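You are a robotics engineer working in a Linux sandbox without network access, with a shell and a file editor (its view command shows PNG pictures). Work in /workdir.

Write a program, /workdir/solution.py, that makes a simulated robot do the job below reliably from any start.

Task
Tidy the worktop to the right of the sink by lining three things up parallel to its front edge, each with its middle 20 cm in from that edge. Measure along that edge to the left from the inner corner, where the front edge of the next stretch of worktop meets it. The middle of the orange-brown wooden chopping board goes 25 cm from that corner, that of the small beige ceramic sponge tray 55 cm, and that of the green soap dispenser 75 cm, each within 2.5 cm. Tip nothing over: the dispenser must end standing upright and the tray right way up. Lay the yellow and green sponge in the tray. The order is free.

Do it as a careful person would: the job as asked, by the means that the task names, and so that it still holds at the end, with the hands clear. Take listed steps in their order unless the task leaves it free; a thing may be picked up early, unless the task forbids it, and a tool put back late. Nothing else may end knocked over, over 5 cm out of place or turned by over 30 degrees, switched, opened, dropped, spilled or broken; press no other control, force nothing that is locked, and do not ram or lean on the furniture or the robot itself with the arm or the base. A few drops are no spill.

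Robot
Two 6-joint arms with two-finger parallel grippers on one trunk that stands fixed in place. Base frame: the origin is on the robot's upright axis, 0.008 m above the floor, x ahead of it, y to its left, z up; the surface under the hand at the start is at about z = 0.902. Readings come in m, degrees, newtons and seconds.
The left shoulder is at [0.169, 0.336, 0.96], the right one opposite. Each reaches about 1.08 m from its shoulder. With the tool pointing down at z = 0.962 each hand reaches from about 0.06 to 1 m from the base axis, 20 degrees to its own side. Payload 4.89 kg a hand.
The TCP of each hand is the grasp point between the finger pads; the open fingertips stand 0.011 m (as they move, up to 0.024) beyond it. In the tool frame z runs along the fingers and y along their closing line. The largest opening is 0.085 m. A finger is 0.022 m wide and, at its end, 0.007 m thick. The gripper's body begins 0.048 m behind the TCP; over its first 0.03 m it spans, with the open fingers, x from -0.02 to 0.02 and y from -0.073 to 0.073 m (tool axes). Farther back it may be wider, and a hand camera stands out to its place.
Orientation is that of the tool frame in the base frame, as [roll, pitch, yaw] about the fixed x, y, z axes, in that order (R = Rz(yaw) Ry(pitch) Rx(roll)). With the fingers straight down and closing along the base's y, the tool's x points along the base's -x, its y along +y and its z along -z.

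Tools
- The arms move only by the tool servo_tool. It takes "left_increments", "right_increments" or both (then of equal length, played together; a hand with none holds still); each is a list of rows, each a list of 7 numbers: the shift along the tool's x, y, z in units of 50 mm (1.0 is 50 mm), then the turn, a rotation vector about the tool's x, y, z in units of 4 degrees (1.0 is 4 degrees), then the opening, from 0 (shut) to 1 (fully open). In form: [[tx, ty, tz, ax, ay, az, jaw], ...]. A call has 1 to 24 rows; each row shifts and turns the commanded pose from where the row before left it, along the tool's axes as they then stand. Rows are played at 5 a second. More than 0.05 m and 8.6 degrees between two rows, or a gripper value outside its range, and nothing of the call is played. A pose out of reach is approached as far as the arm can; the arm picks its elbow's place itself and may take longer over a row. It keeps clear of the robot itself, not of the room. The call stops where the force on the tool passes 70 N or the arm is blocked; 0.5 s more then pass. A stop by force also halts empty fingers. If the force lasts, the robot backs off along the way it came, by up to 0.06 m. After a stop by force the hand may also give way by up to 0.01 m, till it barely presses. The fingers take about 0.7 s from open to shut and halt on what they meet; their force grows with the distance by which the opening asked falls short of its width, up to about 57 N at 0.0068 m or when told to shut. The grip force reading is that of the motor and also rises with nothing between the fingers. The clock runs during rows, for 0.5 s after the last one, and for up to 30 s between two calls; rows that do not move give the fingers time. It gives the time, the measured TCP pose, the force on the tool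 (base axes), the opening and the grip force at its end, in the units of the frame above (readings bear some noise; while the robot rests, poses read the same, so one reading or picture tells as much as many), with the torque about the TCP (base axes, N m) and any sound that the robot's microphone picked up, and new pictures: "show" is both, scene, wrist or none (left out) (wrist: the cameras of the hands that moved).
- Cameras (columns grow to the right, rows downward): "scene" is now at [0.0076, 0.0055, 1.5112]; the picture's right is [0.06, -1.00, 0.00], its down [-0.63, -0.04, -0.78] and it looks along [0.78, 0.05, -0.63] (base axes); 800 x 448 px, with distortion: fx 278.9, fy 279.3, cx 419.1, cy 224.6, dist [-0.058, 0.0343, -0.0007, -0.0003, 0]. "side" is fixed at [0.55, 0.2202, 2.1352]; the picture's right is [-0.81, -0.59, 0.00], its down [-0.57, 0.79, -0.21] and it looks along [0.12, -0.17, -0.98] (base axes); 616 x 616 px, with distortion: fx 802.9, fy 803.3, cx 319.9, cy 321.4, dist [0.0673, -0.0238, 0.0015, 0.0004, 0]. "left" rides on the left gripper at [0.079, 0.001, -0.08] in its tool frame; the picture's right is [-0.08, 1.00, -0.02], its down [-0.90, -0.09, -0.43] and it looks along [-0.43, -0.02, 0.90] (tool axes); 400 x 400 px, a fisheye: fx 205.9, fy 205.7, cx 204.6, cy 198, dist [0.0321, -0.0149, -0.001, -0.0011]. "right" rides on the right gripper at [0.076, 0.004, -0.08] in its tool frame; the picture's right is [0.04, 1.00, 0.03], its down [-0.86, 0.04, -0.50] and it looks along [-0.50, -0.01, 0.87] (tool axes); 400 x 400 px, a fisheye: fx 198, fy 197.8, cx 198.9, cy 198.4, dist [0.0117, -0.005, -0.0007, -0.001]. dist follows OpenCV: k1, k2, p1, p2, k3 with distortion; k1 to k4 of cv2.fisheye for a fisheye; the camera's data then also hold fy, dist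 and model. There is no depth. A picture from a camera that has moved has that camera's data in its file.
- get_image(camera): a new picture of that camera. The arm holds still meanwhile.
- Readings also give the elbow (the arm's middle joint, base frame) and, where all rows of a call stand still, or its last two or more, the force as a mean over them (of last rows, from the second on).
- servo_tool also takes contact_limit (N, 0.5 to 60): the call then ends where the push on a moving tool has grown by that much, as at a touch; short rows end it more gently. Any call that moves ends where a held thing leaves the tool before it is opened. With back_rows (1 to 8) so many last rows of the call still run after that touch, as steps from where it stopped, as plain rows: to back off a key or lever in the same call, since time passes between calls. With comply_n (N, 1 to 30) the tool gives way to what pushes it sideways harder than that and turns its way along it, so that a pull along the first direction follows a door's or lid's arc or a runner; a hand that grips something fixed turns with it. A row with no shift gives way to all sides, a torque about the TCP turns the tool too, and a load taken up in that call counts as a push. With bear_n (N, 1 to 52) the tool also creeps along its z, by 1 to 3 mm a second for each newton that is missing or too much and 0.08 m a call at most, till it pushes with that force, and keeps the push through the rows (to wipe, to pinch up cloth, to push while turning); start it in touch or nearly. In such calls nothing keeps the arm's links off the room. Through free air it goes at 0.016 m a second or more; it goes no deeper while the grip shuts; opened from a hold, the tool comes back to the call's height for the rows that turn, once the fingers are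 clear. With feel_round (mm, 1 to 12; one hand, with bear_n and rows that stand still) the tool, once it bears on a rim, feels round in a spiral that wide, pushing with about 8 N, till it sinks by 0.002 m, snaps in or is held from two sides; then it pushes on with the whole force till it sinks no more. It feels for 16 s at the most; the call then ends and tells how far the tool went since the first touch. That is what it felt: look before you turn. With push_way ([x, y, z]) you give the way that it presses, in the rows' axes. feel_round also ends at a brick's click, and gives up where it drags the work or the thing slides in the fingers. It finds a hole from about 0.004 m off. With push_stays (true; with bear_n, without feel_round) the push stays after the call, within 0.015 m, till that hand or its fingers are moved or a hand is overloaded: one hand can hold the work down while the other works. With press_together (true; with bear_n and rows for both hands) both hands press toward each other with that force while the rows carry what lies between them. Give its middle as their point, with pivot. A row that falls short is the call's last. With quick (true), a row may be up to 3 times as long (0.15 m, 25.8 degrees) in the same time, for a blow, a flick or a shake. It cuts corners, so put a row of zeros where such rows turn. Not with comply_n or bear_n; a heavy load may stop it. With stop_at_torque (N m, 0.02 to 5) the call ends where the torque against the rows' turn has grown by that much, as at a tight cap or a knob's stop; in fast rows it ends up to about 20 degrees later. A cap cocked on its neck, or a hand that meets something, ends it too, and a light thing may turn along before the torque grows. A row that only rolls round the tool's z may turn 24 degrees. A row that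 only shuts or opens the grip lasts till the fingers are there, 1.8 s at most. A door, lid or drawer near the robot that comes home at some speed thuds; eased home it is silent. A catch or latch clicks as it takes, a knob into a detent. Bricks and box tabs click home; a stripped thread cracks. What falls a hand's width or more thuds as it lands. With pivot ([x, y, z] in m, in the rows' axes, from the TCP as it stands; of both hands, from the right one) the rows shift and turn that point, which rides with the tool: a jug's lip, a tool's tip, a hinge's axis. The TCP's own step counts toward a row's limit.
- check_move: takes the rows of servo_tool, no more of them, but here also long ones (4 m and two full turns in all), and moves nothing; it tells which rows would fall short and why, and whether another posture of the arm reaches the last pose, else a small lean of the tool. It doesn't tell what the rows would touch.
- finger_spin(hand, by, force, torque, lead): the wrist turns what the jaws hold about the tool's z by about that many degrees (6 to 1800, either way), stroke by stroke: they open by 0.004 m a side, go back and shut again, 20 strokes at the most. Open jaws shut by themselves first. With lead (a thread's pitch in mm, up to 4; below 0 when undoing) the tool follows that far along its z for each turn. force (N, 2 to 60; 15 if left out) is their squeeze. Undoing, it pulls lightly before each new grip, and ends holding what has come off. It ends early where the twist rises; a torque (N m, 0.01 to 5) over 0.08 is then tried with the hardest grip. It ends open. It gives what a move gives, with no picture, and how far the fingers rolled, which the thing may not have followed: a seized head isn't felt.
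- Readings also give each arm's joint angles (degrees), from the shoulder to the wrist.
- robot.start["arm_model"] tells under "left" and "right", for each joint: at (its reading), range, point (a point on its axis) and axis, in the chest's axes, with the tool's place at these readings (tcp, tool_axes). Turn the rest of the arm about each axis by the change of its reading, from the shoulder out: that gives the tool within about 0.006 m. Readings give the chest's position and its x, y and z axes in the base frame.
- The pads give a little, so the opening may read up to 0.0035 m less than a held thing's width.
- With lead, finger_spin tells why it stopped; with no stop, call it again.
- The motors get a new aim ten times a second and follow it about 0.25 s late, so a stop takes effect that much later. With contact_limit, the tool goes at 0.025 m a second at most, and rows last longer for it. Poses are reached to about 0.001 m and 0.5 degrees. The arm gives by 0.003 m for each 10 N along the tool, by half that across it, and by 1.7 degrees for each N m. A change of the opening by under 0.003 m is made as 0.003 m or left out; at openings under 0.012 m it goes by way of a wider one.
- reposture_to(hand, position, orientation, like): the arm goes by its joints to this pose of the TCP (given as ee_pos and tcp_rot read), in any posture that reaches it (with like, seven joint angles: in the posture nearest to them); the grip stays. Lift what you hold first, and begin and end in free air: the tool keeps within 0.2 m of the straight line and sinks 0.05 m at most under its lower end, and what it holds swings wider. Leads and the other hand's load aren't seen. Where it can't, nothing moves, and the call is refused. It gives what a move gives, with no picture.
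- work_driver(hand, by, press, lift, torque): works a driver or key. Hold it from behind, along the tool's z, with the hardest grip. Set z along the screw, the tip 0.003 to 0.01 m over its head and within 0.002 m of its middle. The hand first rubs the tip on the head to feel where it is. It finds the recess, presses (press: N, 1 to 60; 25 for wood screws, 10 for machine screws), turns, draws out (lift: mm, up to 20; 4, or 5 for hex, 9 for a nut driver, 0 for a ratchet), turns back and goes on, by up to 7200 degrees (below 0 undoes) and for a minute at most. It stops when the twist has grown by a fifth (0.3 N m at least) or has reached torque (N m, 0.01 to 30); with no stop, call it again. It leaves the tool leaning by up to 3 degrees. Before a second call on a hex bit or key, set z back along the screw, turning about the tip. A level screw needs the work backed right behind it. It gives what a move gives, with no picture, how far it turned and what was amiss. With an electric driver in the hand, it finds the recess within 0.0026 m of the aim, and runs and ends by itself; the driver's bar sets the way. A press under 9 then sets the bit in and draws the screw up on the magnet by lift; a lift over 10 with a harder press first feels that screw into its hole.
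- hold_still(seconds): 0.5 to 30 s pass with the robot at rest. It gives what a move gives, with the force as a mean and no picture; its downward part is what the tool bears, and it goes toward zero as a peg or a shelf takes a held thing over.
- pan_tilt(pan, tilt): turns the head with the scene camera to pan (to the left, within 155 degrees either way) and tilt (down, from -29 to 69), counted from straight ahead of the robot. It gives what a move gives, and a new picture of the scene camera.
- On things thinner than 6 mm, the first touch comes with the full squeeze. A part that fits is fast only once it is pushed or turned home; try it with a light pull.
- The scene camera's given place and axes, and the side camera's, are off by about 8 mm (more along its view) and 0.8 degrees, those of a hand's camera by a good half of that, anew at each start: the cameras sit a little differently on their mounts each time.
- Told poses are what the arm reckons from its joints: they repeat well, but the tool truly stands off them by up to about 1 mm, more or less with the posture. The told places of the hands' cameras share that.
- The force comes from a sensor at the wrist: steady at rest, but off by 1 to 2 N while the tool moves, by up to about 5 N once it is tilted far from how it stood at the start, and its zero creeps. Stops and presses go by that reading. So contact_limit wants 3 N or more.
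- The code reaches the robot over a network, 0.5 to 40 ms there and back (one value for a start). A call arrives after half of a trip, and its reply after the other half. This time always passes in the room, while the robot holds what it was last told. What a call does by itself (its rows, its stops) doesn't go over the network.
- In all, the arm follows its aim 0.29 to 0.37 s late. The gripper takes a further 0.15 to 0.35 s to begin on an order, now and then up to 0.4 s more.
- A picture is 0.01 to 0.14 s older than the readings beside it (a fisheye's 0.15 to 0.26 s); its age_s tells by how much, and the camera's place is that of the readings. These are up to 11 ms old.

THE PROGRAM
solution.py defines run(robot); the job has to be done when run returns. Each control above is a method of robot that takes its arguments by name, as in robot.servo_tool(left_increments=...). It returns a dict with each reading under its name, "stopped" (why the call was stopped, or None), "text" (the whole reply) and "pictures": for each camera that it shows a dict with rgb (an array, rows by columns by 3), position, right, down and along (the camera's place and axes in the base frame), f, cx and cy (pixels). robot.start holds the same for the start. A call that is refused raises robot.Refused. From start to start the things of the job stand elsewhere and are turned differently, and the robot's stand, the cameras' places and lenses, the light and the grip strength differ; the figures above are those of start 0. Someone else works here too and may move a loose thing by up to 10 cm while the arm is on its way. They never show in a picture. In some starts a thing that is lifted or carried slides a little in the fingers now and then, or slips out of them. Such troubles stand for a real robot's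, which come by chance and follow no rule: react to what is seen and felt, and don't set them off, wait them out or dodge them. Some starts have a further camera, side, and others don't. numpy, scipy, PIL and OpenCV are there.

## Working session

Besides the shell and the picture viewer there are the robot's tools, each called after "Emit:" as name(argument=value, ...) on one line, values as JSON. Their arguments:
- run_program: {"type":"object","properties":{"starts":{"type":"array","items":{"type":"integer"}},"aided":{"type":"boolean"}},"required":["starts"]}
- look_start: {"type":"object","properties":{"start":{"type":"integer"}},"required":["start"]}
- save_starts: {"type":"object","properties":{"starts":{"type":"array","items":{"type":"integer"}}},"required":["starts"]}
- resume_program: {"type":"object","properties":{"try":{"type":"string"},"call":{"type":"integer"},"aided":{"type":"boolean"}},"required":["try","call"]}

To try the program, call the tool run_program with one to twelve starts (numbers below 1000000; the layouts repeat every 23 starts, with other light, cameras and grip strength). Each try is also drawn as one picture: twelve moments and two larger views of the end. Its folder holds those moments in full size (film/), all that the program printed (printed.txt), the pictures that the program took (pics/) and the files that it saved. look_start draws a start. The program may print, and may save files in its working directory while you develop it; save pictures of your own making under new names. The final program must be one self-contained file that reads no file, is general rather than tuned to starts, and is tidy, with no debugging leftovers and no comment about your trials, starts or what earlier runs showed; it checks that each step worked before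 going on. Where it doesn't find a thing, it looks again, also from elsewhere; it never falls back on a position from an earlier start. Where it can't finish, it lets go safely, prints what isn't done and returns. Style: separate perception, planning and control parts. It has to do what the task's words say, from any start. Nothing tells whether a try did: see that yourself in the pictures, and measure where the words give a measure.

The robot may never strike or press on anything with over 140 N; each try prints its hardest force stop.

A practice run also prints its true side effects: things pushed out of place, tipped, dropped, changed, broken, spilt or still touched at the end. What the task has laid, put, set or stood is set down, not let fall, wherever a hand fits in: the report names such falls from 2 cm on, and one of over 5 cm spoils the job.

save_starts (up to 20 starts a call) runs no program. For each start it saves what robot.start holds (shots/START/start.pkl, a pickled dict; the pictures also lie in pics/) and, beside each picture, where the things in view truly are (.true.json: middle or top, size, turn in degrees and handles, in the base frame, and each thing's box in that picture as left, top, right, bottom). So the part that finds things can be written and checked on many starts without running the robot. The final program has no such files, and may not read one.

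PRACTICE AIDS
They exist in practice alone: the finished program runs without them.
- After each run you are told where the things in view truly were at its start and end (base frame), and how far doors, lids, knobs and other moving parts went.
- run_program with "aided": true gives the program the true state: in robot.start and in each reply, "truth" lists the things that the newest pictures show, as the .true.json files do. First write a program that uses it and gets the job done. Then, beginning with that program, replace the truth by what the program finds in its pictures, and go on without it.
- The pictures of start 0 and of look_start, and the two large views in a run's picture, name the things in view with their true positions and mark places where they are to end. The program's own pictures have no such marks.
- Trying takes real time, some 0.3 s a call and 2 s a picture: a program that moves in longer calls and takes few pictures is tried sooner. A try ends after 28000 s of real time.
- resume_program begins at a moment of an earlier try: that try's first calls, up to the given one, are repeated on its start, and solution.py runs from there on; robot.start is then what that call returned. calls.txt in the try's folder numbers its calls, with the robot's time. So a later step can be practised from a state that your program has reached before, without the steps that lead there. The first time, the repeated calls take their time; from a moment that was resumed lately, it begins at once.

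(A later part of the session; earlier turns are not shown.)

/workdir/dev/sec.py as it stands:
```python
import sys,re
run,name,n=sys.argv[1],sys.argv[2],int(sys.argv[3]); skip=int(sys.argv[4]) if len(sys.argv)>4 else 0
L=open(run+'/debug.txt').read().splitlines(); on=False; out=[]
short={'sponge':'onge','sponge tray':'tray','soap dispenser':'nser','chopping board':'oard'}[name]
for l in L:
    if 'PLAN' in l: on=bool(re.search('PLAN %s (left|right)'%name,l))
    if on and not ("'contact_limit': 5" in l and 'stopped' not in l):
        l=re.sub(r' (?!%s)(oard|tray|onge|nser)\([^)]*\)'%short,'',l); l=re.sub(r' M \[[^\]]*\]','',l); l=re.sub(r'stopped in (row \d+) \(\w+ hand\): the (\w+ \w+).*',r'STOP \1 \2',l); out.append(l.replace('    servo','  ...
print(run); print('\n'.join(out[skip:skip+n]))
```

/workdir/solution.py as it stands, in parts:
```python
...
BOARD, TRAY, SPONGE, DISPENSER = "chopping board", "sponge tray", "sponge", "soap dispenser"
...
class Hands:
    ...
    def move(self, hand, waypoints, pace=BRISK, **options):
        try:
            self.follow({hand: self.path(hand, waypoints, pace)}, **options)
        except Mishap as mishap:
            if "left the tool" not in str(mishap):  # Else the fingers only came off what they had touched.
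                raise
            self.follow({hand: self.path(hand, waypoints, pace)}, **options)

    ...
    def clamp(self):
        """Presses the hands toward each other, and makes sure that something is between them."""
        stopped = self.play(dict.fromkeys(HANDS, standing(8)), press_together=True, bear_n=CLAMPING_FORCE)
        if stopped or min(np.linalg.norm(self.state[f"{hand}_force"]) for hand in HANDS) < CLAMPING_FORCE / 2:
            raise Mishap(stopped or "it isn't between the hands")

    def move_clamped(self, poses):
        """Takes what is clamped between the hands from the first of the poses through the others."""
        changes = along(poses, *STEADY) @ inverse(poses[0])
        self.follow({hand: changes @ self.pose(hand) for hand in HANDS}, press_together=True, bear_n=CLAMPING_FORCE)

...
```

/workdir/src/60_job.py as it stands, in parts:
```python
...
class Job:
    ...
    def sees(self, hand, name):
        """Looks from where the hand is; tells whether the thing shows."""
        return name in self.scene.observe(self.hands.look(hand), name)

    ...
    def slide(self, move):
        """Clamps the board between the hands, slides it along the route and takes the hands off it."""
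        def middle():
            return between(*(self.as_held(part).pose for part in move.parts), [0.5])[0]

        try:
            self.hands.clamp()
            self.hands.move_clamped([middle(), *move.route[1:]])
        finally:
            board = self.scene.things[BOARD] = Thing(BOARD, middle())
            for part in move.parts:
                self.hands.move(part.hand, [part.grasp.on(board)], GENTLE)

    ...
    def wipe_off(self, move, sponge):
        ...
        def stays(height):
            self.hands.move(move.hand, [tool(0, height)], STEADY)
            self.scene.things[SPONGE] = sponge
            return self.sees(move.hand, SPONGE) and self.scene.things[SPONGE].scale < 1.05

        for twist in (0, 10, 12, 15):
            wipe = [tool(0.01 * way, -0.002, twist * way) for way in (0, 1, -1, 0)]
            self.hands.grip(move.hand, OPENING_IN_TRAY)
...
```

View /workdir/runs/014_start33/film.png

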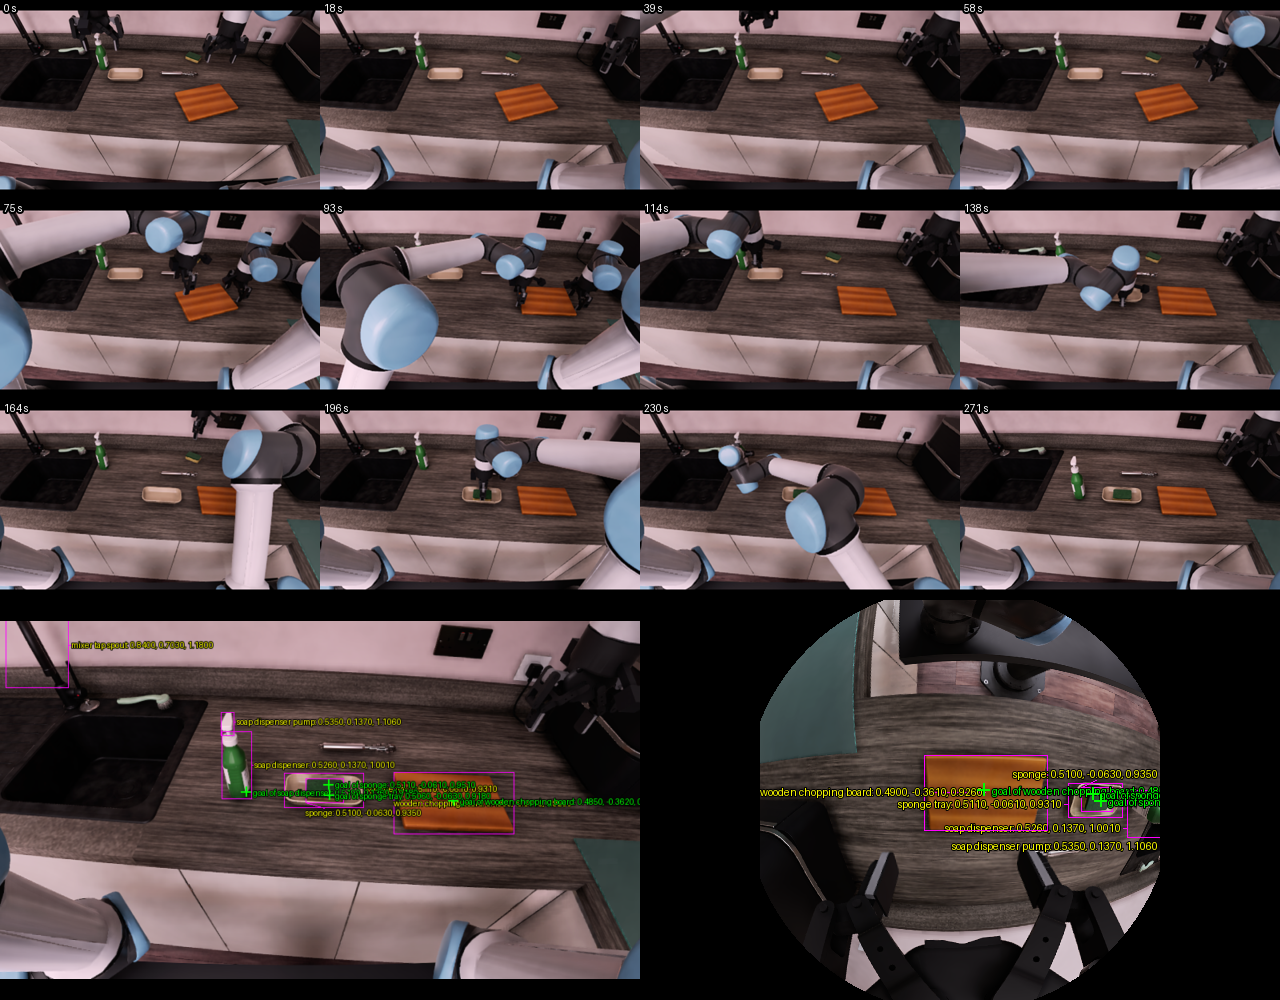

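```bash
cd /workdir && grep -n "press_together" runs/014_start33/calls.txt | cut -c1-600; grep -n "press_together" runs/014_start28/calls.txt | cut -c1-300; sed -n 1,400p runs/014_start28/debug.txt | grep -E "PLAN|PRINT|CHECK|worktop" | cut -c1-200
```

```text
 12.4 worktop [ 0.2922 -0.5869  0.914 ] -2.80 err [3.2 1.7 2. ] yaw 0.20 1.6s
 21.4 worktop [ 0.291  -0.5907  0.9124] -2.80 err [ 2.2 -2.2  0.4] yaw 0.20 2.6s
 42.2 PLAN chopping board right c0.0 g0.0 skew0 hop0 rough0 1.6s
100.0 PLAN sponge tray left c0.5 g0.0 skew0 hop0 rough0 0.2s
145.5 PLAN sponge right c2.7 g0.1 skew0 hop7 rough0 4.5s
219.3 PLAN sponge tray left c2.7 g2.5 skew0 hop0 rough0 0.1s
256.5 PLAN soap dispenser right c0.3 g0.0 skew24 hop0 rough0 0.6s
305.0 PLAN None 0.0s
323.3 PLAN None 0.0s
325.7 PRINT Everything is in its place.
```

```bash
cd /workdir && sed -n 50,75p runs/014_start33/calls.txt | cut -c1-200;  python dev/sec.py runs/014_start28 "sponge" 70 | cut -c1-200; grep -n "tray(" runs/014_start28/debug.txt | sed -E 's/ (oard|onge|nser)\([^)]*\)//g' | cut -c1-120 | tail -25
```

```text
50 66.0 s servo_tool
51 67.0 s hold_still
52 67.0 s get_image
53 68.7 s servo_tool
54 69.7 s hold_still
55 69.7 s get_image
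56 70.0 s check_move
57 75.2 s servo_tool
58 76.2 s hold_still
59 76.2 s get_image
60 80.5 s servo_tool
61 81.5 s hold_still
62 81.5 s get_image
63 83.6 s servo_tool
64 84.7 s hold_still
65 84.7 s get_image
66 86.5 s servo_tool
67 87.5 s hold_still
68 87.5 s get_image
69 90.2 s servo_tool
70 93.2 s servo_tool
71 94.7 s servo_tool
72 96.2 s servo_tool
73 96.2 s check_move
74 99.1 s servo_tool
75 99.1 s check_move
runs/014_start28
145.5 PLAN sponge right c2.7 g0.1 skew0 hop7 rough0 4.5s
159.5 s r 1 {} h0.1580 F [0.3, 0.7, 0.5] w 0.0725 0.1 
161.7 #25 r onge(u0.543 v0.543 d5 s1.00 e[-1  0]/0 tNone)
166.3 #26 r onge(u0.541 v0.545 d4 s1.00 e[ 0 -2]/1 tNone)
169.4 #27 r onge(u0.542 v0.542 d3 s1.00 e[-2 -1]/-0 tNone)
172.3 #28 r onge(u0.542 v0.542 d3 s1.00 e[-2 -1]/-0 tNone)
172.3 s r 1 {} h0.0344 F [0.0, 0.1, 2.6] w 0.0408 4.4 
173.8 s r 6 {} h0.0489 F [0.0, 0.7, -0.2] w 0.0408 2.3 
176.7 #29 held true centre [2.5 0.2 7.8] tilt None foot -0.913
176.7 s r 24 {} h0.0488 F [0.6, 0.8, -0.8] w 0.0408 3.5 
182.1 s r 21 {} h0.0728 F [0.4, 1.1, -0.5] w 0.0408 3.3 
187.9 #30 held true centre [ 2.3 -0.   7.8] tilt None foot -0.913
189.0 #31 r
189.0 s r 11 {'cl': 4.0} h0.0409 F [-0.3, 0.4, 1.0] w 0.0408 3.7 
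192.4 s r 1 {} h0.0408 F [-0.2, 0.7, 0.1] w 0.0575 0.0 
193.7 s r 5 {'cl': 16.0} h0.0389 F [-0.4, -3.7, 7.6] w 0.058 2.4 
196.1 s r 1 {} h0.0472 F [-0.3, 0.3, -0.9] w 0.0575 0.1 
196.9 s r 1 {} h0.0472 F [0.2, 0.7, -0.2] w 0.0707 0.1 
198.1 s r 1 {} h0.0586 F [0.3, 0.6, -0.3] w 0.0707 0.0 
199.9 #32 r onge(u0.567 v0.207 d9 s1.01 e[-4 18]/-5 tNone)
202.5 #33 r
202.5 s r 1 {} h0.0780 F [-0.1, 0.5, -0.5] w 0.0575 0.1 
204.2 s r 19 {'cl': 16.0} h0.0360 F [0.4, -1.1, 2.8] w 0.0575 0.1 
210.5 s r 1 {} h0.0496 F [0.1, 0.4, -1.0] w 0.0707 0.1 
211.7 s r 1 {} h0.0589 F [0.3, 0.6, -0.1] w 0.0707 0.1 
213.5 #34 r onge(u0.548 v0.202 d3 s1.00 e[-2 -1]/-1 tNone)
215.8 #35 r onge(u0.548 v0.204 d3 s1.00 e[ 0 -1]/0 tNone)
219.3 #36 r onge(u0.548 v0.204 d3 s1.00 e[ 0 -1]/0 tNone)
3: 42.2 stock tray(u0.787 v0.359 d4 s1.00 e[ 1 -1]/-1 t0) 477 3.6s
26:114.7 #18 l tray(u0.787 v0.358 d4 s0.99 e[0 0]/0 t0)
28:119.5 #19 l tray(u0.786 v0.358 d4 s0.99 e[ 0 -1]/-0 t0)
30:122.7 #20 l tray(u0.787 v0.358 d4 s0.99 e[0 0]/-0 t0)
32:125.7 #21 l tray(u0.786 v0.358 d4 s0.99 e[ 0 -1]/-0 t0)
42:145.5 #24 l tray(u0.551 v0.202 d4 s0.99 e[-1 -1]/1 t0)
58:189.0 #31 r tray(u0.551 v0.202 d4 s0.99 e[-1 -1]/1 t0)
65:199.9 #32 r tray(u0.551 v0.202 d4 s0.99 e[-2  1]/1 t0)
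66:202.5 #33 r tray(u0.547 v0.203 d5 s0.97 e[ 0 -2]/1 t0)
71:213.5 #34 r tray(u0.534 v0.196 d9 s0.94 e[-6 -5]/6 t0)
73:219.3 #36 r tray(u0.536 v0.202 d7 s0.96 e[ 0 -4]/1 t0)
75:230.1 #37 l tray(u0.538 v0.203 d7 s0.99 e[ 1 -2]/0 t0)
77:234.8 #38 l tray(u0.537 v0.202 d7 s0.98 e[ 0 -2]/-0 t0)
79:238.2 #39 l tray(u0.537 v0.202 d8 s0.98 e[ 0 -2]/-0 t0)
81:241.4 #40 l tray(u0.537 v0.202 d8 s0.98 e[ 0 -2]/-0 t0)
90:256.5 #43 l tray(u0.552 v0.200 d7 s0.99 e[ 1 -2]/0 t0)
116:316.2 #53 l tray(u0.553 v0.201 d6 s0.99 e[ 1 -1]/0 t0)
117:323.3 #54 r tray(u0.551 v0.200 d8 s0.98 e[ 1 -3]/-0 t0)
```

```bash
cd /workdir && cat dev/mm.py; python dev/mm.py 3 1.0 runs/014_start28:31,32,33,34,35,36
```

```text
import pickle,sys,cv2,numpy as np
cols=int(sys.argv[1]); sc=float(sys.argv[2]); ims=[]
for a in sys.argv[3:]:
    run,ids=a.split(':'); L=pickle.load(open('/workdir/runs/'+run+'/log.pkl','rb'))
    for i in map(int,ids.split(',')):
        im=cv2.resize(L[i]['pic']['rgb'][::-1,::-1,::-1].copy(),None,fx=sc,fy=sc,interpolation=cv2.INTER_AREA if sc<1 else cv2.INTER_CUBIC)
        cv2.putText(im,f"{run[4:]} #{i}",(5,15),0,0.5,(0,255,255),1); ims.append(im)
while len(ims)%cols: ims.append(np.zeros_like(ims[0]))
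cv2.imwrite('/workdir/dev/m.png',np.vstack([np.hstack(ims[i:i+cols]) for i in range(0,len(ims),cols)]))Traceback (most recent call last):
  File "/workdir/dev/mm.py", line 4, in <module>
    run,ids=a.split(':'); L=pickle.load(open('/workdir/runs/'+run+'/log.pkl','rb'))
                                        ~~~~^^^^^^^^^^^^^^^^^^^^^^^^^^^^^^^^^^^^^^
FileNotFoundError: [Errno 2] No such file or directory: '/workdir/runs/runs/014_start28/log.pkl'
```

View /workdir/dev/m.png

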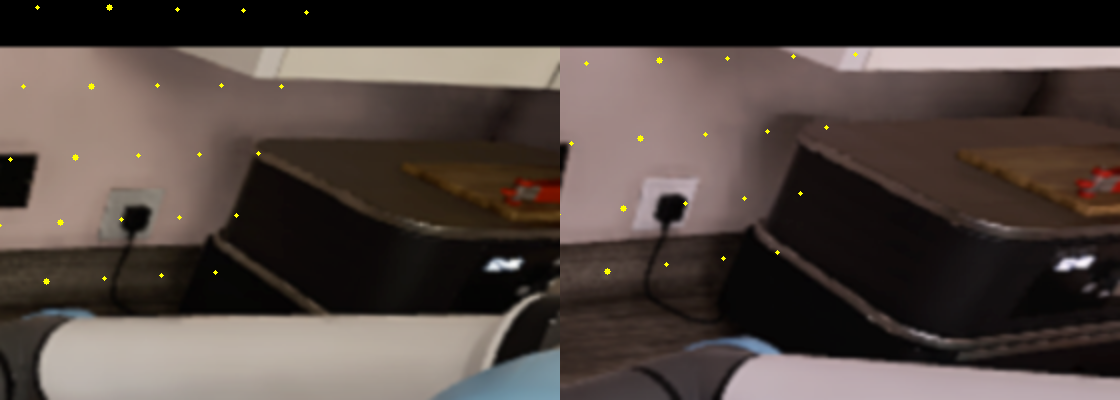

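```bash
cd /workdir && python dev/mm.py 3 1.0 014_start28:31,32,33,34,35,36
```

```text
(no output)
```

View /workdir/dev/m.png

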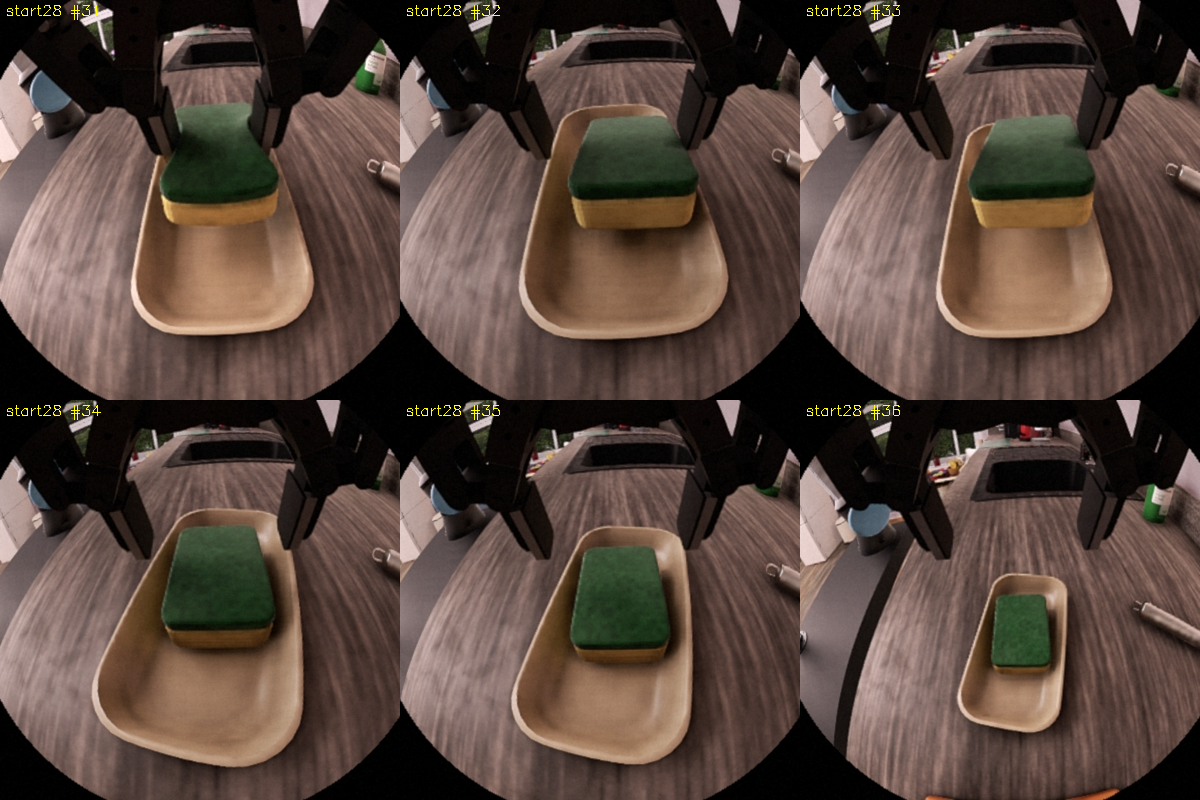

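```bash
cd /workdir && for d in runs/011_* runs/014_*; do echo -n "$d: "; awk '/contact_limit.: 16/{on=1; printf " |wipe "} /PLAN/{on=0} on && /#[0-9]+ [lr]/{ if (match($0,/onge\([^)]*\)/)) {s=substr($0,RSTART+19,RLENGTH-26); printf "(%s) ", s} else printf "(none) "}' $d/debug.txt; echo; done
```

```text
runs/011_start24:  |wipe (d5 s0.99 e[0 2]/1) (d4 s0.99 e[-3 -1]/-1) (d5 s1.00 e[-2 -1]/0) 
runs/011_start27:  |wipe (d3 s1.03 e[0 0]/0) (d4 s1.01 e[2 0]/-1) (d4 s1.01 e[2 0]/-1) 
runs/011_start28:  |wipe (d3 s1.00 e[ 0 -1]/1) (d4 s1.00 e[ 1 -1]/1) (d6 s1.00 e[ 1 -1]/1) 
runs/011_start29:  |wipe (d3 s1.01 e[-1  0]/-0) (d4 s1.01 e[2 0]/1) (d6 s1.00 e[-1  0]/-0) 
runs/011_start31:  |wipe (d3 s1.00 e[2 1]/-1) (d3 s1.01 e[3 1]/-1) (d5 s1.00 e[-1  1]/-0) 
runs/011_start33:  |wipe (d3 s0.99 e[-3  0]/-0) (d4 s1.00 e[0 0]/1) (d5 s0.99 e[-1  1]/1) 
runs/011_start36:  |wipe (d3 s1.00 e[ 0 -1]/1) (d4 s1.00 e[ 0 -1]/2) (d4 s1.00 e[ 0 -1]/2) 
runs/011_start37:  |wipe (d3 s1.00 e[1 1]/-0) (d4 s1.00 e[1 0]/-0) (d6 s1.00 e[1 0]/-0) 
runs/011_start38:  |wipe (d4 s1.01 e[ 0 -1]/1) (d4 s1.01 e[ 0 -1]/1) (d4 s1.01 e[ 0 -1]/1) 
runs/011_start39:  |wipe (d3 s1.00 e[1 2]/-0) (d3 s1.00 e[1 2]/-0) (d4 s0.99 e[0 1]/1) 
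runs/011_start43:  |wipe (d5 s0.99 e[-2  1]/-1) (d5 s0.99 e[1 1]/1) (d4 s1.00 e[0 1]/1) 
runs/011_start44:  |wipe (d3 s1.00 e[-3  0]/-1) (d4 s1.01 e[-4  0]/-1) (d6 s1.00 e[-4  0]/-1) 
runs/014_start28:  |wipe (d9 s1.01 e[-4 18]/-5) (none)  |wipe (d3 s1.00 e[-2 -1]/-1) (d3 s1.00 e[ 0 -1]/0) (d3 s1.00 e[ 0 -1]/0) 
runs/014_start31:  |wipe (d3 s1.00 e[2 2]/-1) (d3 s1.01 e[3 2]/-0) (d3 s1.01 e[3 2]/-0) 
runs/014_start33:  |wipe (d3 s1.00 e[-1  0]/1) (d4 s1.00 e[0 1]/1) (d5 s0.99 e[-1  1]/0) 
```

```bash
cd /workdir && python - <<'E'
import re
p='src/60_job.py'; s=open(p).read()
s=s.replace("""            return self.sees(move.hand, SPONGE) and self.scene.things[SPONGE].scale < 1.05
""","""            self.sees(move.hand, SPONGE)
            seen = self.scene.things[SPONGE]  # If it has come up too, it fits badly or looks too large.
            return seen.doubt < 0.007 and seen.scale < 1.05
""")
s=s.replace("""            self.hands.move_clamped([middle(), *move.route[1:]])
""","""            self.hands.move_clamped([middle(), *move.route[1:]])
            self.hands.clamp()
""")
open(p,'w').write(s)
E
cat src/*.py dev/debug.py > solution.py; ls runs/014_start28 runs/014_start28/film | head -40
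```

```text
runs/014_start28:
calls.txt
clutter.npy
debug.txt
film
film.png
log.pkl
pics
printed.txt
solution.py

runs/014_start28/film:
00_0s.png
01_18s.png
02_42s.png
03_61s.png
04_79s.png
05_96s.png
06_126s.png
07_155s.png
08_187s.png
09_224s.png
10_282s.png
11_326s.png
```

Emit:
run_program(starts=[46,48,49,50,52,53,55,57,58,63,64,65], aided=true)

```text
start 46: the program ran to its end; ended at 312 s after 236 calls; force stops 0; side effects: none; picture: runs/015_start46/film.png
truly, at the start (base frame, m): soap dispenser middle [0.962, 0.234, 0.985], turned -16.0 degrees; sink worktop top [0.565, -0.089, 0.902], turned -94.0 degrees; wooden chopping board middle [0.578, -0.168, 0.91], turned -74.0 degrees; sponge tray middle [0.781, 0.169, 0.915], turned -90.0 degrees; sponge middle [0.957, 0.011, 0.915]; whisk middle [0.786, -0.185, 0.916], turned -56.0 degrees
truly, at the end (base frame, m): soap dispenser middle [0.635, 0.117, 0.985], turned -17.0 degrees; sink worktop top [0.565, -0.089, 0.902], turned -94.0 degrees; wooden chopping board middle [0.6, -0.384, 0.91], turned -93.0 degrees; sponge tray middle [0.619, -0.081, 0.915], turned -94.0 degrees; sponge middle [0.617, -0.083, 0.919]
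truly, parts that move: soap dispenser pump slides from 0 (shut) to 13 (open) mm: -0 at the start, -0 to -0 on the way, -0 at the end; worktop socket left switch turns from -10 (shut) to 10 (open) degrees: 10 at the start, 10 to 10 on the way, 10 at the end; tap lever turns from 0 (shut) to 40 (open) degrees: 0 at the start, 0 to 0 on the way, 0 at the end
Everything is in its place.

start 48: the program ran to its end; ended at 343 s after 226 calls; force stops 0; side effects: none; picture: runs/015_start48/film.png
truly, at the start (base frame, m): soap dispenser middle [0.936, 0.18, 0.997], turned 145.0 degrees; sink worktop top [0.516, -0.031, 0.914], turned -92.0 degrees; wooden chopping board middle [0.568, -0.03, 0.922], turned -72.0 degrees; sponge tray middle [0.76, 0.144, 0.927], turned -88.0 degrees; sponge middle [0.886, -0.221, 0.927]; whisk middle [0.787, -0.105, 0.928], turned -76.0 degrees
truly, at the end (base frame, m): soap dispenser middle [0.571, 0.178, 0.997], turned 143.0 degrees; sink worktop top [0.516, -0.031, 0.914], turned -92.0 degrees; wooden chopping board middle [0.575, -0.325, 0.922], turned -91.0 degrees; sponge tray middle [0.569, -0.023, 0.927], turned -92.0 degrees; sponge middle [0.569, -0.025, 0.931]; soap dispenser pump middle [0.579, 0.172, 1.102], slid to -0.0 (shut 0.0, open 0.013)
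truly, parts that move: worktop socket left switch turns from -10 (shut) to 10 (open) degrees: 10 at the start, 10 to 10 on the way, 10 at the end; worktop socket right switch turns from -10 (shut) to 10 (open) degrees: 10 at the start, 10 to 10 on the way, 10 at the end; soap dispenser pump slides from 0 (shut) to 13 (open) mm: -0 at the start, -0 to -0 on the way, -0 at the end
Starting again with the chopping board: it doesn't show where it was
Starting again with the sponge: stopped in row 10 (right hand): the arm was blocked (forearm on something outside); the commanded pose is now the measured one
Starting again with the sponge: stopped in row 14 (right hand): the arm was blocked; the commanded pose is now the measured one
Not done: chopping board

start 49: the program ran to its end; ended at 280 s after 201 calls; force stops 0; side effects: none; picture: runs/015_start49/film.png
truly, at the start (base frame, m): soap dispenser middle [0.811, 0.11, 0.99], turned 80.0 degrees; sink worktop top [0.458, -0.12, 0.906], turned -97.0 degrees; wooden chopping board middle [0.417, -0.183, 0.915], turned -77.0 degrees; sponge tray middle [0.654, 0.098, 0.919], turned -93.0 degrees; sponge middle [0.81, -0.203, 0.919]; whisk middle [0.66, -0.138, 0.922], turned -101.0 degrees; worktop socket left switch middle [0.892, -0.524, 1.134], turned to 10.0 degrees (shut -10.0, open 10.0); worktop socket right switch middle [0.889, -0.546, 1.134], turned to 10.0 degrees (shut -10.0, open 10.0)
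truly, at the end (base frame, m): soap dispenser middle [0.53, 0.078, 0.99], turned 80.0 degrees; sink worktop top [0.458, -0.12, 0.906], turned -97.0 degrees; wooden chopping board middle [0.468, -0.42, 0.915], turned -96.0 degrees; sponge tray middle [0.512, -0.12, 0.919], turned -97.0 degrees; sponge middle [0.509, -0.118, 0.923]
truly, parts that move: worktop socket left switch turns from -10 (shut) to 10 (open) degrees: 10 at the start, 10 to 10 on the way, 10 at the end; worktop socket right switch turns from -10 (shut) to 10 (open) degrees: 10 at the start, 10 to 10 on the way, 10 at the end; soap dispenser pump slides from 0 (shut) to 13 (open) mm: -0 at the start, -0 to -0 on the way, -0 at the end; baking cupboard door turns from 0 (shut) to 100 (open) degrees: 0 at the start, 0 to 0 on the way, 0 at the end
Everything is in its place.

start 50: the program ran to its end; ended at 370 s after 264 calls; force stops 0; side effects: none; picture: runs/015_start50/film.png
truly, at the start (base frame, m): soap dispenser middle [0.884, 0.254, 0.99], turned 72.0 degrees; sink worktop top [0.473, -0.048, 0.907], turned -88.0 degrees; wooden chopping board middle [0.496, -0.094, 0.915], turned -68.0 degrees; sponge tray middle [0.628, 0.192, 0.92], turned -84.0 degrees; sponge middle [0.9, -0.113, 0.92]; soap dispenser pump middle [0.881, 0.245, 1.095], slid to -0.0 (shut 0.0, open 0.013); whisk middle [0.736, -0.13, 0.921], turned -94.0 degrees; dish brush middle [0.848, 0.539, 0.928], turned -77.0 degrees
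truly, at the end (base frame, m): soap dispenser middle [0.516, 0.162, 0.99], turned 69.0 degrees; sink worktop top [0.473, -0.048, 0.907], turned -88.0 degrees; wooden chopping board middle [0.539, -0.342, 0.915], turned -87.0 degrees; sponge tray middle [0.526, -0.04, 0.92], turned -88.0 degrees; sponge middle [0.525, -0.039, 0.924]; mixer tap spout middle [0.774, 0.761, 1.168], turned to 42.0 degrees (shut 0.0, open 60.0); soap dispenser pump middle [0.512, 0.153, 1.095], slid to -0.0 (shut 0.0, open 0.013)
truly, parts that move: soap dispenser pump slides from 0 (shut) to 13 (open) mm: -0 at the start, -0 to -0 on the way, -0 at the end; mixer tap spout turns from 0 (shut) to 60 (open) degrees: 42 at the start, 42 to 42 on the way, 42 at the end; worktop socket left switch turns from -10 (shut) to 10 (open) degrees: 10 at the start, 10 to 10 on the way, 10 at the end; worktop socket right switch turns from -10 (shut) to 10 (open) degrees: 10 at the start, 10 to 10 on the way, 10 at the end; baking cupboard door turns from 0 (shut) to 100 (open) degrees: 0 at the start, 0 to 0 on the way, 0 at the end; air fryer heat dial turns from 0 (shut) to 240 (open) degrees: 0 at the start, 0 to 0 on the way, 0 at the end
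Starting again with the chopping board: it lies elsewhere now
Starting again with the chopping board: it lies elsewhere now
Everything is in its place.

start 52: the program ran to its end; ended at 273 s after 197 calls; force stops 0; side effects: none; picture: runs/015_start52/film.png
truly, at the start (base frame, m): soap dispenser middle [0.921, 0.305, 0.997], turned 113.0 degrees; sink worktop top [0.491, -0.027, 0.913], turned -91.0 degrees; wooden chopping board middle [0.464, -0.319, 0.922], turned -71.0 degrees; sponge tray middle [0.683, 0.243, 0.926], turned -87.0 degrees; sponge middle [0.858, 0.207, 0.926]; whisk middle [0.744, -0.047, 0.928], turned -131.0 degrees; soap dispenser pump middle [0.925, 0.296, 1.102], slid to -0.0 (shut 0.0, open 0.013); dish brush middle [0.891, 0.519, 0.935], turned -98.0 degrees
truly, at the end (base frame, m): soap dispenser middle [0.542, 0.181, 0.997], turned 118.0 degrees; sink worktop top [0.491, -0.027, 0.913], turned -91.0 degrees; wooden chopping board middle [0.537, -0.324, 0.922], turned -91.0 degrees; sponge tray middle [0.543, -0.019, 0.926], turned -90.0 degrees; sponge middle [0.542, -0.019, 0.93]; soap dispenser pump middle [0.547, 0.172, 1.102], slid to -0.0 (shut 0.0, open 0.013)
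truly, parts that move: soap dispenser pump slides from 0 (shut) to 13 (open) mm: -0 at the start, -0 to -0 on the way, -0 at the end; worktop socket right switch turns from -10 (shut) to 10 (open) degrees: 10 at the start, 10 to 10 on the way, 10 at the end; tap lever turns from 0 (shut) to 40 (open) degrees: 0 at the start, 0 to 0 on the way, 0 at the end
Everything is in its place.

start 53: the program ran to its end; ended at 287 s after 201 calls; force stops 0; side effects: none; picture: runs/015_start53/film.png
truly, at the start (base frame, m): soap dispenser middle [0.813, 0.339, 0.998], turned -71.0 degrees; sink worktop top [0.442, -0.028, 0.915], turned -89.0 degrees; wooden chopping board middle [0.524, -0.131, 0.923], turned -69.0 degrees; sponge tray middle [0.627, 0.247, 0.928], turned -85.0 degrees; sponge middle [0.85, 0.017, 0.928]; soap dispenser pump middle [0.81, 0.349, 1.103], slid to -0.0 (shut 0.0, open 0.013); whisk middle [0.707, -0.028, 0.929], turned -124.0 degrees
truly, at the end (base frame, m): soap dispenser middle [0.486, 0.183, 0.998], turned -72.0 degrees; sink worktop top [0.442, -0.028, 0.915], turned -89.0 degrees; wooden chopping board middle [0.531, -0.308, 0.923], turned -82.0 degrees; sponge tray middle [0.493, -0.015, 0.928], turned -88.0 degrees; sponge middle [0.492, -0.02, 0.932]; soap dispenser pump middle [0.483, 0.192, 1.103], slid to -0.0 (shut 0.0, open 0.013); mixer tap spout middle [0.753, 0.777, 1.176], turned to 42.0 degrees (shut 0.0, open 60.0)
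truly, parts that move: soap dispenser pump slides from 0 (shut) to 13 (open) mm: -0 at the start, -0 to -0 on the way, -0 at the end; mixer tap spout turns from 0 (shut) to 60 (open) degrees: 42 at the start, 42 to 42 on the way, 42 at the end; worktop socket left switch turns from -10 (shut) to 10 (open) degrees: 10 at the start, 10 to 10 on the way, 10 at the end; worktop socket right switch turns from -10 (shut) to 10 (open) degrees: 10 at the start, 10 to 10 on the way, 10 at the end; tap lever turns from 0 (shut) to 40 (open) degrees: 0 at the start, 0 to 0 on the way, 0 at the end
Starting again with the chopping board: the hand fell short
Not done: chopping board

start 55: the program ran to its end; ended at 362 s after 252 calls; force stops 0; side effects: none; picture: runs/015_start55/film.png
truly, at the start (base frame, m): soap dispenser middle [0.881, 0.127, 0.996], turned -30.0 degrees; sink worktop top [0.467, -0.084, 0.913], turned -96.0 degrees; wooden chopping board middle [0.42, -0.126, 0.921], turned -76.0 degrees; sponge tray middle [0.843, -0.042, 0.926], turned -92.0 degrees; sponge middle [0.775, -0.308, 0.926]; whisk middle [0.718, -0.105, 0.927], turned -72.0 degrees; worktop socket left switch middle [0.903, -0.486, 1.14], turned to 10.0 degrees (shut -10.0, open 10.0); worktop socket right switch middle [0.9, -0.508, 1.14], turned to 10.0 degrees (shut -10.0, open 10.0)
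truly, at the end (base frame, m): soap dispenser middle [0.544, 0.118, 0.996], turned -28.0 degrees; sink worktop top [0.467, -0.084, 0.913], turned -96.0 degrees; wooden chopping board middle [0.484, -0.382, 0.921], turned -96.0 degrees; sponge tray middle [0.521, -0.082, 0.926], turned -96.0 degrees; sponge middle [0.519, -0.083, 0.93]
truly, parts that move: worktop socket left switch turns from -10 (shut) to 10 (open) degrees: 10 at the start, 10 to 10 on the way, 10 at the end; worktop socket right switch turns from -10 (shut) to 10 (open) degrees: 10 at the start, 10 to 10 on the way, 10 at the end; soap dispenser pump slides from 0 (shut) to 13 (open) mm: -0 at the start, -0 to -0 on the way, -0 at the end; baking cupboard door turns from 0 (shut) to 100 (open) degrees: 0 at the start, 0 to 0 on the way, 0 at the end
Starting again with the chopping board: it doesn't show where it was
Starting again with the chopping board: the hand fell short
Everything is in its place.

start 57: the program ran to its end; ended at 432 s after 343 calls; force stops 0; side effects: none; picture: runs/015_start57/film.png
truly, at the start (base frame, m): soap dispenser middle [0.923, 0.328, 0.991], turned -21.0 degrees; sink worktop top [0.589, -0.019, 0.907], turned -85.0 degrees; wooden chopping board middle [0.542, -0.056, 0.916], turned -65.0 degrees; sponge tray middle [0.782, 0.219, 0.92], turned -81.0 degrees; sponge middle [0.98, -0.064, 0.92]; whisk middle [0.846, -0.065, 0.923], turned -108.0 degrees
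truly, at the end (base frame, m): soap dispenser middle [0.622, 0.191, 0.991], turned -20.0 degrees; sink worktop top [0.589, -0.019, 0.907], turned -85.0 degrees; wooden chopping board middle [0.665, -0.308, 0.916], turned -84.0 degrees; sponge tray middle [0.642, -0.008, 0.92], turned -84.0 degrees; sponge middle [0.98, -0.064, 0.92]; soap dispenser pump middle [0.613, 0.194, 1.096], slid to -0.0 (shut 0.0, open 0.013)
truly, parts that move: worktop socket left switch turns from -10 (shut) to 10 (open) degrees: 10 at the start, 10 to 10 on the way, 10 at the end; worktop socket right switch turns from -10 (shut) to 10 (open) degrees: 10 at the start, 10 to 10 on the way, 10 at the end; soap dispenser pump slides from 0 (shut) to 13 (open) mm: -0 at the start, -0 to -0 on the way, -0 at the end; baking cupboard door turns from 0 (shut) to 100 (open) degrees: 17.6 at the start, 17.6 to 17.6 on the way, 17.6 at the end
Starting again with the chopping board: it doesn't show where it was
Starting again with the sponge tray: it doesn't show where it was
Starting again with the sponge: it lies elsewhere now
Starting again with the sponge: it lies elsewhere now
Starting again with the sponge: it lies elsewhere now
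Starting again with the sponge: it lies elsewhere now
Starting again with the sponge: it lies elsewhere now
Starting again with the sponge: it lies elsewhere now
Starting again with the sponge: it lies elsewhere now
Starting again with the sponge: it lies elsewhere now
Not done: sponge

start 58: the program ran to its end; ended at 338 s after 241 calls; force stops 0; side effects: none; picture: runs/015_start58/film.png
truly, at the start (base frame, m): soap dispenser middle [0.9, 0.194, 0.998], turned 86.0 degrees; sink worktop top [0.453, -0.033, 0.915], turned -90.0 degrees; wooden chopping board middle [0.447, -0.162, 0.923], turned -70.0 degrees; sponge tray middle [0.786, 0.021, 0.928], turned -86.0 degrees; sponge middle [0.79, -0.167, 0.928]; whisk middle [0.652, -0.061, 0.929], turned -71.0 degrees; soap dispenser pump middle [0.899, 0.184, 1.103], slid to -0.0 (shut 0.0, open 0.013); worktop socket left switch middle [0.93, -0.386, 1.142], turned to 10.0 degrees (shut -10.0, open 10.0)
truly, at the end (base frame, m): soap dispenser middle [0.503, 0.178, 0.998], turned 84.0 degrees; sink worktop top [0.453, -0.033, 0.915], turned -90.0 degrees; wooden chopping board middle [0.502, -0.326, 0.923], turned -90.0 degrees; sponge tray middle [0.506, -0.021, 0.928], turned -89.0 degrees; sponge middle [0.506, -0.02, 0.932]; soap dispenser pump middle [0.502, 0.168, 1.103], slid to -0.0 (shut 0.0, open 0.013); mixer tap spout middle [0.787, 0.762, 1.176], turned to 42.0 degrees (shut 0.0, open 60.0)
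truly, parts that move: soap dispenser pump slides from 0 (shut) to 13 (open) mm: -0 at the start, -0 to -0 on the way, -0 at the end; worktop socket left switch turns from -10 (shut) to 10 (open) degrees: 10 at the start, 10 to 10 on the way, 10 at the end; mixer tap spout turns from 0 (shut) to 60 (open) degrees: 42 at the start, 42 to 42 on the way, 42 at the end; worktop socket right switch turns from -10 (shut) to 10 (open) degrees: 10 at the start, 10 to 10 on the way, 10 at the end; air fryer heat dial turns from 0 (shut) to 240 (open) degrees: 0 at the start, 0 to 0 on the way, 0 at the end
Starting again with the chopping board: the hand fell short
Everything is in its place.

start 63: the program ran to its end; ended at 327 s after 216 calls; force stops 0; side effects: none; picture: runs/015_start63/film.png
truly, at the start (base frame, m): soap dispenser middle [0.9, 0.201, 0.998], turned -169.0 degrees; sink worktop top [0.517, -0.065, 0.914], turned -88.0 degrees; wooden chopping board middle [0.479, -0.268, 0.923], turned -68.0 degrees; sponge tray middle [0.883, 0.039, 0.927], turned -84.0 degrees; sponge middle [0.877, -0.205, 0.927]; whisk middle [0.755, -0.035, 0.929], turned -87.0 degrees; soap dispenser pump middle [0.91, 0.202, 1.103], slid to -0.0 (shut 0.0, open 0.013)
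truly, at the end (base frame, m): soap dispenser middle [0.561, 0.143, 0.998], turned -170.0 degrees; sink worktop top [0.517, -0.065, 0.914], turned -88.0 degrees; wooden chopping board middle [0.576, -0.36, 0.923], turned -88.0 degrees; sponge tray middle [0.571, -0.057, 0.927], turned -88.0 degrees; sponge middle [0.572, -0.056, 0.931]; mixer tap spout middle [0.817, 0.744, 1.176], turned to 42.0 degrees (shut 0.0, open 60.0)
truly, parts that move: soap dispenser pump slides from 0 (shut) to 13 (open) mm: -0 at the start, -0 to -0 on the way, -0 at the end; mixer tap spout turns from 0 (shut) to 60 (open) degrees: 42 at the start, 42 to 42 on the way, 42 at the end; worktop socket left switch turns from -10 (shut) to 10 (open) degrees: 10 at the start, 10 to 10 on the way, 10 at the end; worktop socket right switch turns from -10 (shut) to 10 (open) degrees: 10 at the start, 10 to 10 on the way, 10 at the end
Starting again with the sponge tray: it doesn't show where it was
Everything is in its place.

start 64: the program ran to its end; ended at 341 s after 247 calls; force stops 0; side effects: none; picture: runs/015_start64/film.png
truly, at the start (base frame, m): soap dispenser middle [0.799, 0.224, 0.992], turned 0.0 degrees; sink worktop top [0.472, -0.082, 0.908], turned -94.0 degrees; wooden chopping board middle [0.434, -0.294, 0.917], turned -74.0 degrees; sponge tray middle [0.678, 0.15, 0.921], turned -90.0 degrees; sponge middle [0.901, -0.046, 0.921]; soap dispenser pump middle [0.789, 0.224, 1.097], slid to -0.0 (shut 0.0, open 0.013); whisk middle [0.743, -0.136, 0.922], turned -40.0 degrees
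truly, at the end (base frame, m): soap dispenser middle [0.54, 0.124, 0.992], turned 1.0 degrees; sink worktop top [0.472, -0.082, 0.908], turned -94.0 degrees; wooden chopping board middle [0.505, -0.378, 0.917], turned -94.0 degrees; sponge tray middle [0.525, -0.075, 0.921], turned -93.0 degrees; sponge middle [0.525, -0.076, 0.925]
truly, parts that move: soap dispenser pump slides from 0 (shut) to 13 (open) mm: -0 at the start, -0 to -0 on the way, -0 at the end; worktop socket left switch turns from -10 (shut) to 10 (open) degrees: 10 at the start, 10 to 10 on the way, 10 at the end; worktop socket right switch turns from -10 (shut) to 10 (open) degrees: 10 at the start, 10 to 10 on the way, 10 at the end
Starting again with the chopping board: it lies elsewhere now
Everything is in its place.

start 65: the program ran to its end; ended at 286 s after 212 calls; force stops 0; side effects: none; picture: runs/015_start65/film.png
truly, at the start (base frame, m): soap dispenser middle [0.865, 0.105, 0.993], turned -167.0 degrees; sink worktop top [0.403, -0.137, 0.91], turned -95.0 degrees; wooden chopping board middle [0.381, -0.244, 0.918], turned -75.0 degrees; sponge tray middle [0.663, 0.093, 0.923], turned -91.0 degrees; sponge middle [0.83, -0.029, 0.923]; whisk middle [0.645, -0.266, 0.924], turned -132.0 degrees; worktop socket left switch middle [0.846, -0.532, 1.137], turned to 10.0 degrees (shut -10.0, open 10.0); worktop socket right switch middle [0.843, -0.554, 1.137], turned to 10.0 degrees (shut -10.0, open 10.0); mixer tap spout middle [0.809, 0.624, 1.172], turned to 42.0 degrees (shut 0.0, open 60.0)
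truly, at the end (base frame, m): soap dispenser middle [0.479, 0.066, 0.993], turned -162.0 degrees; sink worktop top [0.403, -0.137, 0.91], turned -95.0 degrees; wooden chopping board middle [0.427, -0.435, 0.918], turned -95.0 degrees; sponge tray middle [0.458, -0.134, 0.923], turned -95.0 degrees; sponge middle [0.457, -0.135, 0.927]; mixer tap spout middle [0.809, 0.624, 1.172], turned to 42.0 degrees (shut 0.0, open 60.0); whisk middle [0.645, -0.266, 0.924], turned -132.0 degrees; worktop socket left switch middle [0.846, -0.532, 1.137], turned to 10.0 degrees (shut -10.0, open 10.0); worktop socket right switch middle [0.843, -0.554, 1.137], turned to 10.0 degrees (shut -10.0, open 10.0)
truly, parts that move: worktop socket left switch turns from -10 (shut) to 10 (open) degrees: 10 at the start, 10 to 10 on the way, 10 at the end; worktop socket right switch turns from -10 (shut) to 10 (open) degrees: 10 at the start, 10 to 10 on the way, 10 at the end; mixer tap spout turns from 0 (shut) to 60 (open) degrees: 42 at the start, 42 to 42 on the way, 42 at the end; soap dispenser pump slides from 0 (shut) to 13 (open) mm: -0 at the start, -0 to -0 on the way, -0 at the end
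Starting again with the chopping board: it lies elsewhere now
Everything is in its place.
```

```bash
cd /workdir && for s in 48 53 55 58; do python dev/sec.py runs/015_start$s "chopping board" 70 | grep -vE "^ *[0-9.]+ #[0-9]+ [lr] oard.*t0\)$" | sed "s/{'press_together': True, 'bear_n': 20.0}/PT/" | cut -c1-200; done; grep -E "PLAN|PRINT|CHECK" runs/015_start48/debug.txt | cut -c1-250;  grep -E "PLAN|PRINT|CHECK" runs/015_start53/debug.txt | cut -c1-250
```

```text
runs/015_start48
 44.6 PLAN chopping board right c2.5 g0.0 skew0 hop0 rough0 1.8s
 65.9 #10 r
 65.9 PRINT Starting again with the chopping board: it doesn't show where it was
 69.7 PLAN chopping board right c2.3 g0.0 skew0 hop0 rough0 1.7s
102.8 s l 8 PT h0.0165 F [-6.7, 20.2, 2.8] w 0.0853 0.2 
102.8 s r 8 PT h0.0166 F [5.9, -17.9, -0.5] w 0.0853 1.4 
105.3 s l 24 PT h0.0206 F [0.7, 1.2, 0.2] w 0.0853 0.0 
105.3 s r 24 PT h0.0161 F [-0.1, 0.4, 0.1] w 0.0853 0.1 
110.8 s l 12 PT h0.0214 F [-0.1, 2.0, 1.2] w 0.0853 0.3 
110.8 s r 12 PT h0.0142 F [-0.3, 0.3, 0.2] w 0.0853 0.1 
114.0 s l 8 PT h0.0216 F [0.5, 19.8, 3.7] w 0.0853 0.5 
114.0 s r 8 PT h0.0144 F [-1.7, -19.7, -1.4] w 0.0853 0.1 
runs/015_start53
 43.8 PLAN chopping board right c0.0 g0.0 skew0 hop0 rough0 1.9s
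 87.9 s l 8 PT h0.0166 F [-6.3, 18.2, 3.2] w 0.0852 0.3 
 87.9 s r 8 PT h0.0172 F [7.5, -15.4, -1.5] w 0.0852 0.3 
 90.5 s l 20 PT h0.0200 F [-1.1, 3.5, 0.4] w 0.0852 0.7 
 90.5 s r 20 PT h0.0172 F [0.1, 0.7, -0.4] w 0.0852 0.0 
 95.2 s r 1 {} h0.0184 F [-0.2, -0.1, 0.0] w 0.0852 0.0 
 97.2 PRINT Starting again with the chopping board: the hand fell short
runs/015_start55
 41.6 PLAN chopping board right c0.0 g0.0 skew0 hop0 rough0 1.8s
 65.9 #11 r
 65.9 PRINT Starting again with the chopping board: it doesn't show where it was
 70.0 PLAN chopping board right c0.0 g0.0 skew0 hop0 rough0 1.7s
 70.0 s r 1 {} h0.1466 F [0.3, -0.1, -0.7] w 0.0851 0.1 
101.9 s l 8 PT h0.0168 F [-5.5, 21.3, 4.3] w 0.0851 0.1 
101.9 s r 8 PT h0.0169 F [5.0, -18.2, -1.5] w 0.0851 0.1 
104.4 s l 24 PT h0.0218 F [0.7, 3.2, 2.4] w 0.0851 0.3 
104.4 s r 24 PT h0.0150 F [0.0, 0.0, -0.6] w 0.0851 0.1 
112.1 PRINT Starting again with the chopping board: the hand fell short
118.8 PLAN chopping board right c0.0 g0.0 skew0 hop0 rough0 1.6s
126.0 s r 1 {} h0.1466 F [0.3, -0.1, -0.4] w 0.0851 0.0 
144.6 s l 1 {} h0.1470 F [0.1, -1.0, -0.2] w 0.0851 0.1 
157.7 s l 8 PT h0.0166 F [0.6, 20.9, 2.7] w 0.0851 0.4 
157.7 s r 8 PT h0.0170 F [-2.1, -18.8, -3.1] w 0.0847 0.1 
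160.4 s l 4 PT h0.0168 F [1.0, 19.2, -1.2] w 0.0851 0.0 
160.4 s r 4 PT h0.0179 F [-2.5, -19.6, -3.8] w 0.0847 0.0 
161.8 s l 8 PT h0.0165 F [2.7, 20.0, -1.4] w 0.0851 0.1 
161.8 s r 8 PT h0.0179 F [-2.2, -20.5, -3.5] w 0.0847 0.0 
runs/015_start58
 44.3 PLAN chopping board right c0.2 g0.0 skew0 hop0 rough0 2.0s
 88.8 s l 8 PT h0.0169 F [-6.8, 20.1, 3.5] w 0.0855 0.8 
 88.8 s r 8 PT h0.0172 F [7.4, -15.5, -2.1] w 0.0852 0.1 
 91.3 s l 16 PT h0.0206 F [-1.1, 5.1, 1.9] w 0.0852 0.0 
 91.3 s r 16 PT h0.0176 F [-0.6, 0.9, 0.1] w 0.0852 0.0 
 95.1 s r 1 {} h0.0184 F [-0.5, 0.6, 0.2] w 0.0852 0.0 
 95.9 s l 1 {} h0.0193 F [0.7, 4.1, 2.0] w 0.0852 0.1 
 96.8 PRINT Starting again with the chopping board: the hand fell short
103.5 PLAN chopping board right c0.2 g0.0 skew0 hop0 rough0 1.7s
111.1 s r 1 {} h0.1469 F [-0.1, 0.0, 0.6] w 0.0852 0.0 
142.7 s l 8 PT h0.0170 F [-3.6, 21.8, 3.4] w 0.0852 0.1 
142.7 s r 8 PT h0.0175 F [0.7, -17.8, -1.5] w 0.0852 0.0 
145.2 s l 2 PT h0.0165 F [-2.5, 18.2, 0.3] w 0.0852 0.0 
145.2 s r 2 PT h0.0176 F [0.0, -16.4, -2.7] w 0.0852 0.0 
146.2 s l 8 PT h0.0165 F [-1.1, 20.8, 0.3] w 0.0852 0.5 
146.2 s r 8 PT h0.0169 F [0.0, -19.4, -2.6] w 0.0852 0.1 
 44.6 PLAN chopping board right c2.5 g0.0 skew0 hop0 rough0 1.8s
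 65.9 PRINT Starting again with the chopping board: it doesn't show where it was
 69.7 PLAN chopping board right c2.3 g0.0 skew0 hop0 rough0 1.7s
126.5 PLAN sponge tray left c0.5 g0.0 skew0 hop0 rough0 1.6s
171.2 PLAN sponge right c3.1 g0.1 skew180 hop11 rough0 10.4s
190.2 PRINT Starting again with the sponge: stopped in row 10 (right hand): the arm was blocked (forearm on something outside); the commanded pose is now the measured one
194.1 PLAN sponge right c3.1 g0.1 skew0 hop11 rough0 7.6s
206.2 PRINT Starting again with the sponge: stopped in row 14 (right hand): the arm was blocked; the commanded pose is now the measured one
207.3 PLAN sponge right c4.0 g0.1 skew180 hop10 rough0 9.0s
272.2 PLAN soap dispenser left c0.3 g0.0 skew348 hop0 rough0 2.0s
324.5 PLAN None 1.3s
338.8 PLAN None 1.3s
342.9 PRINT Not done: chopping board
 43.8 PLAN chopping board right c0.0 g0.0 skew0 hop0 rough0 1.9s
 97.2 PRINT Starting again with the chopping board: the hand fell short
104.0 PLAN sponge tray left c0.5 g0.0 skew0 hop0 rough0 2.0s
152.7 PLAN sponge right c3.1 g0.3 skew-8 hop6 rough0 7.7s
217.2 PLAN soap dispenser left c0.4 g0.0 skew348 hop0 rough0 2.0s
268.1 PLAN None 1.6s
282.6 PLAN None 1.6s
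286.8 PRINT Not done: chopping board
```

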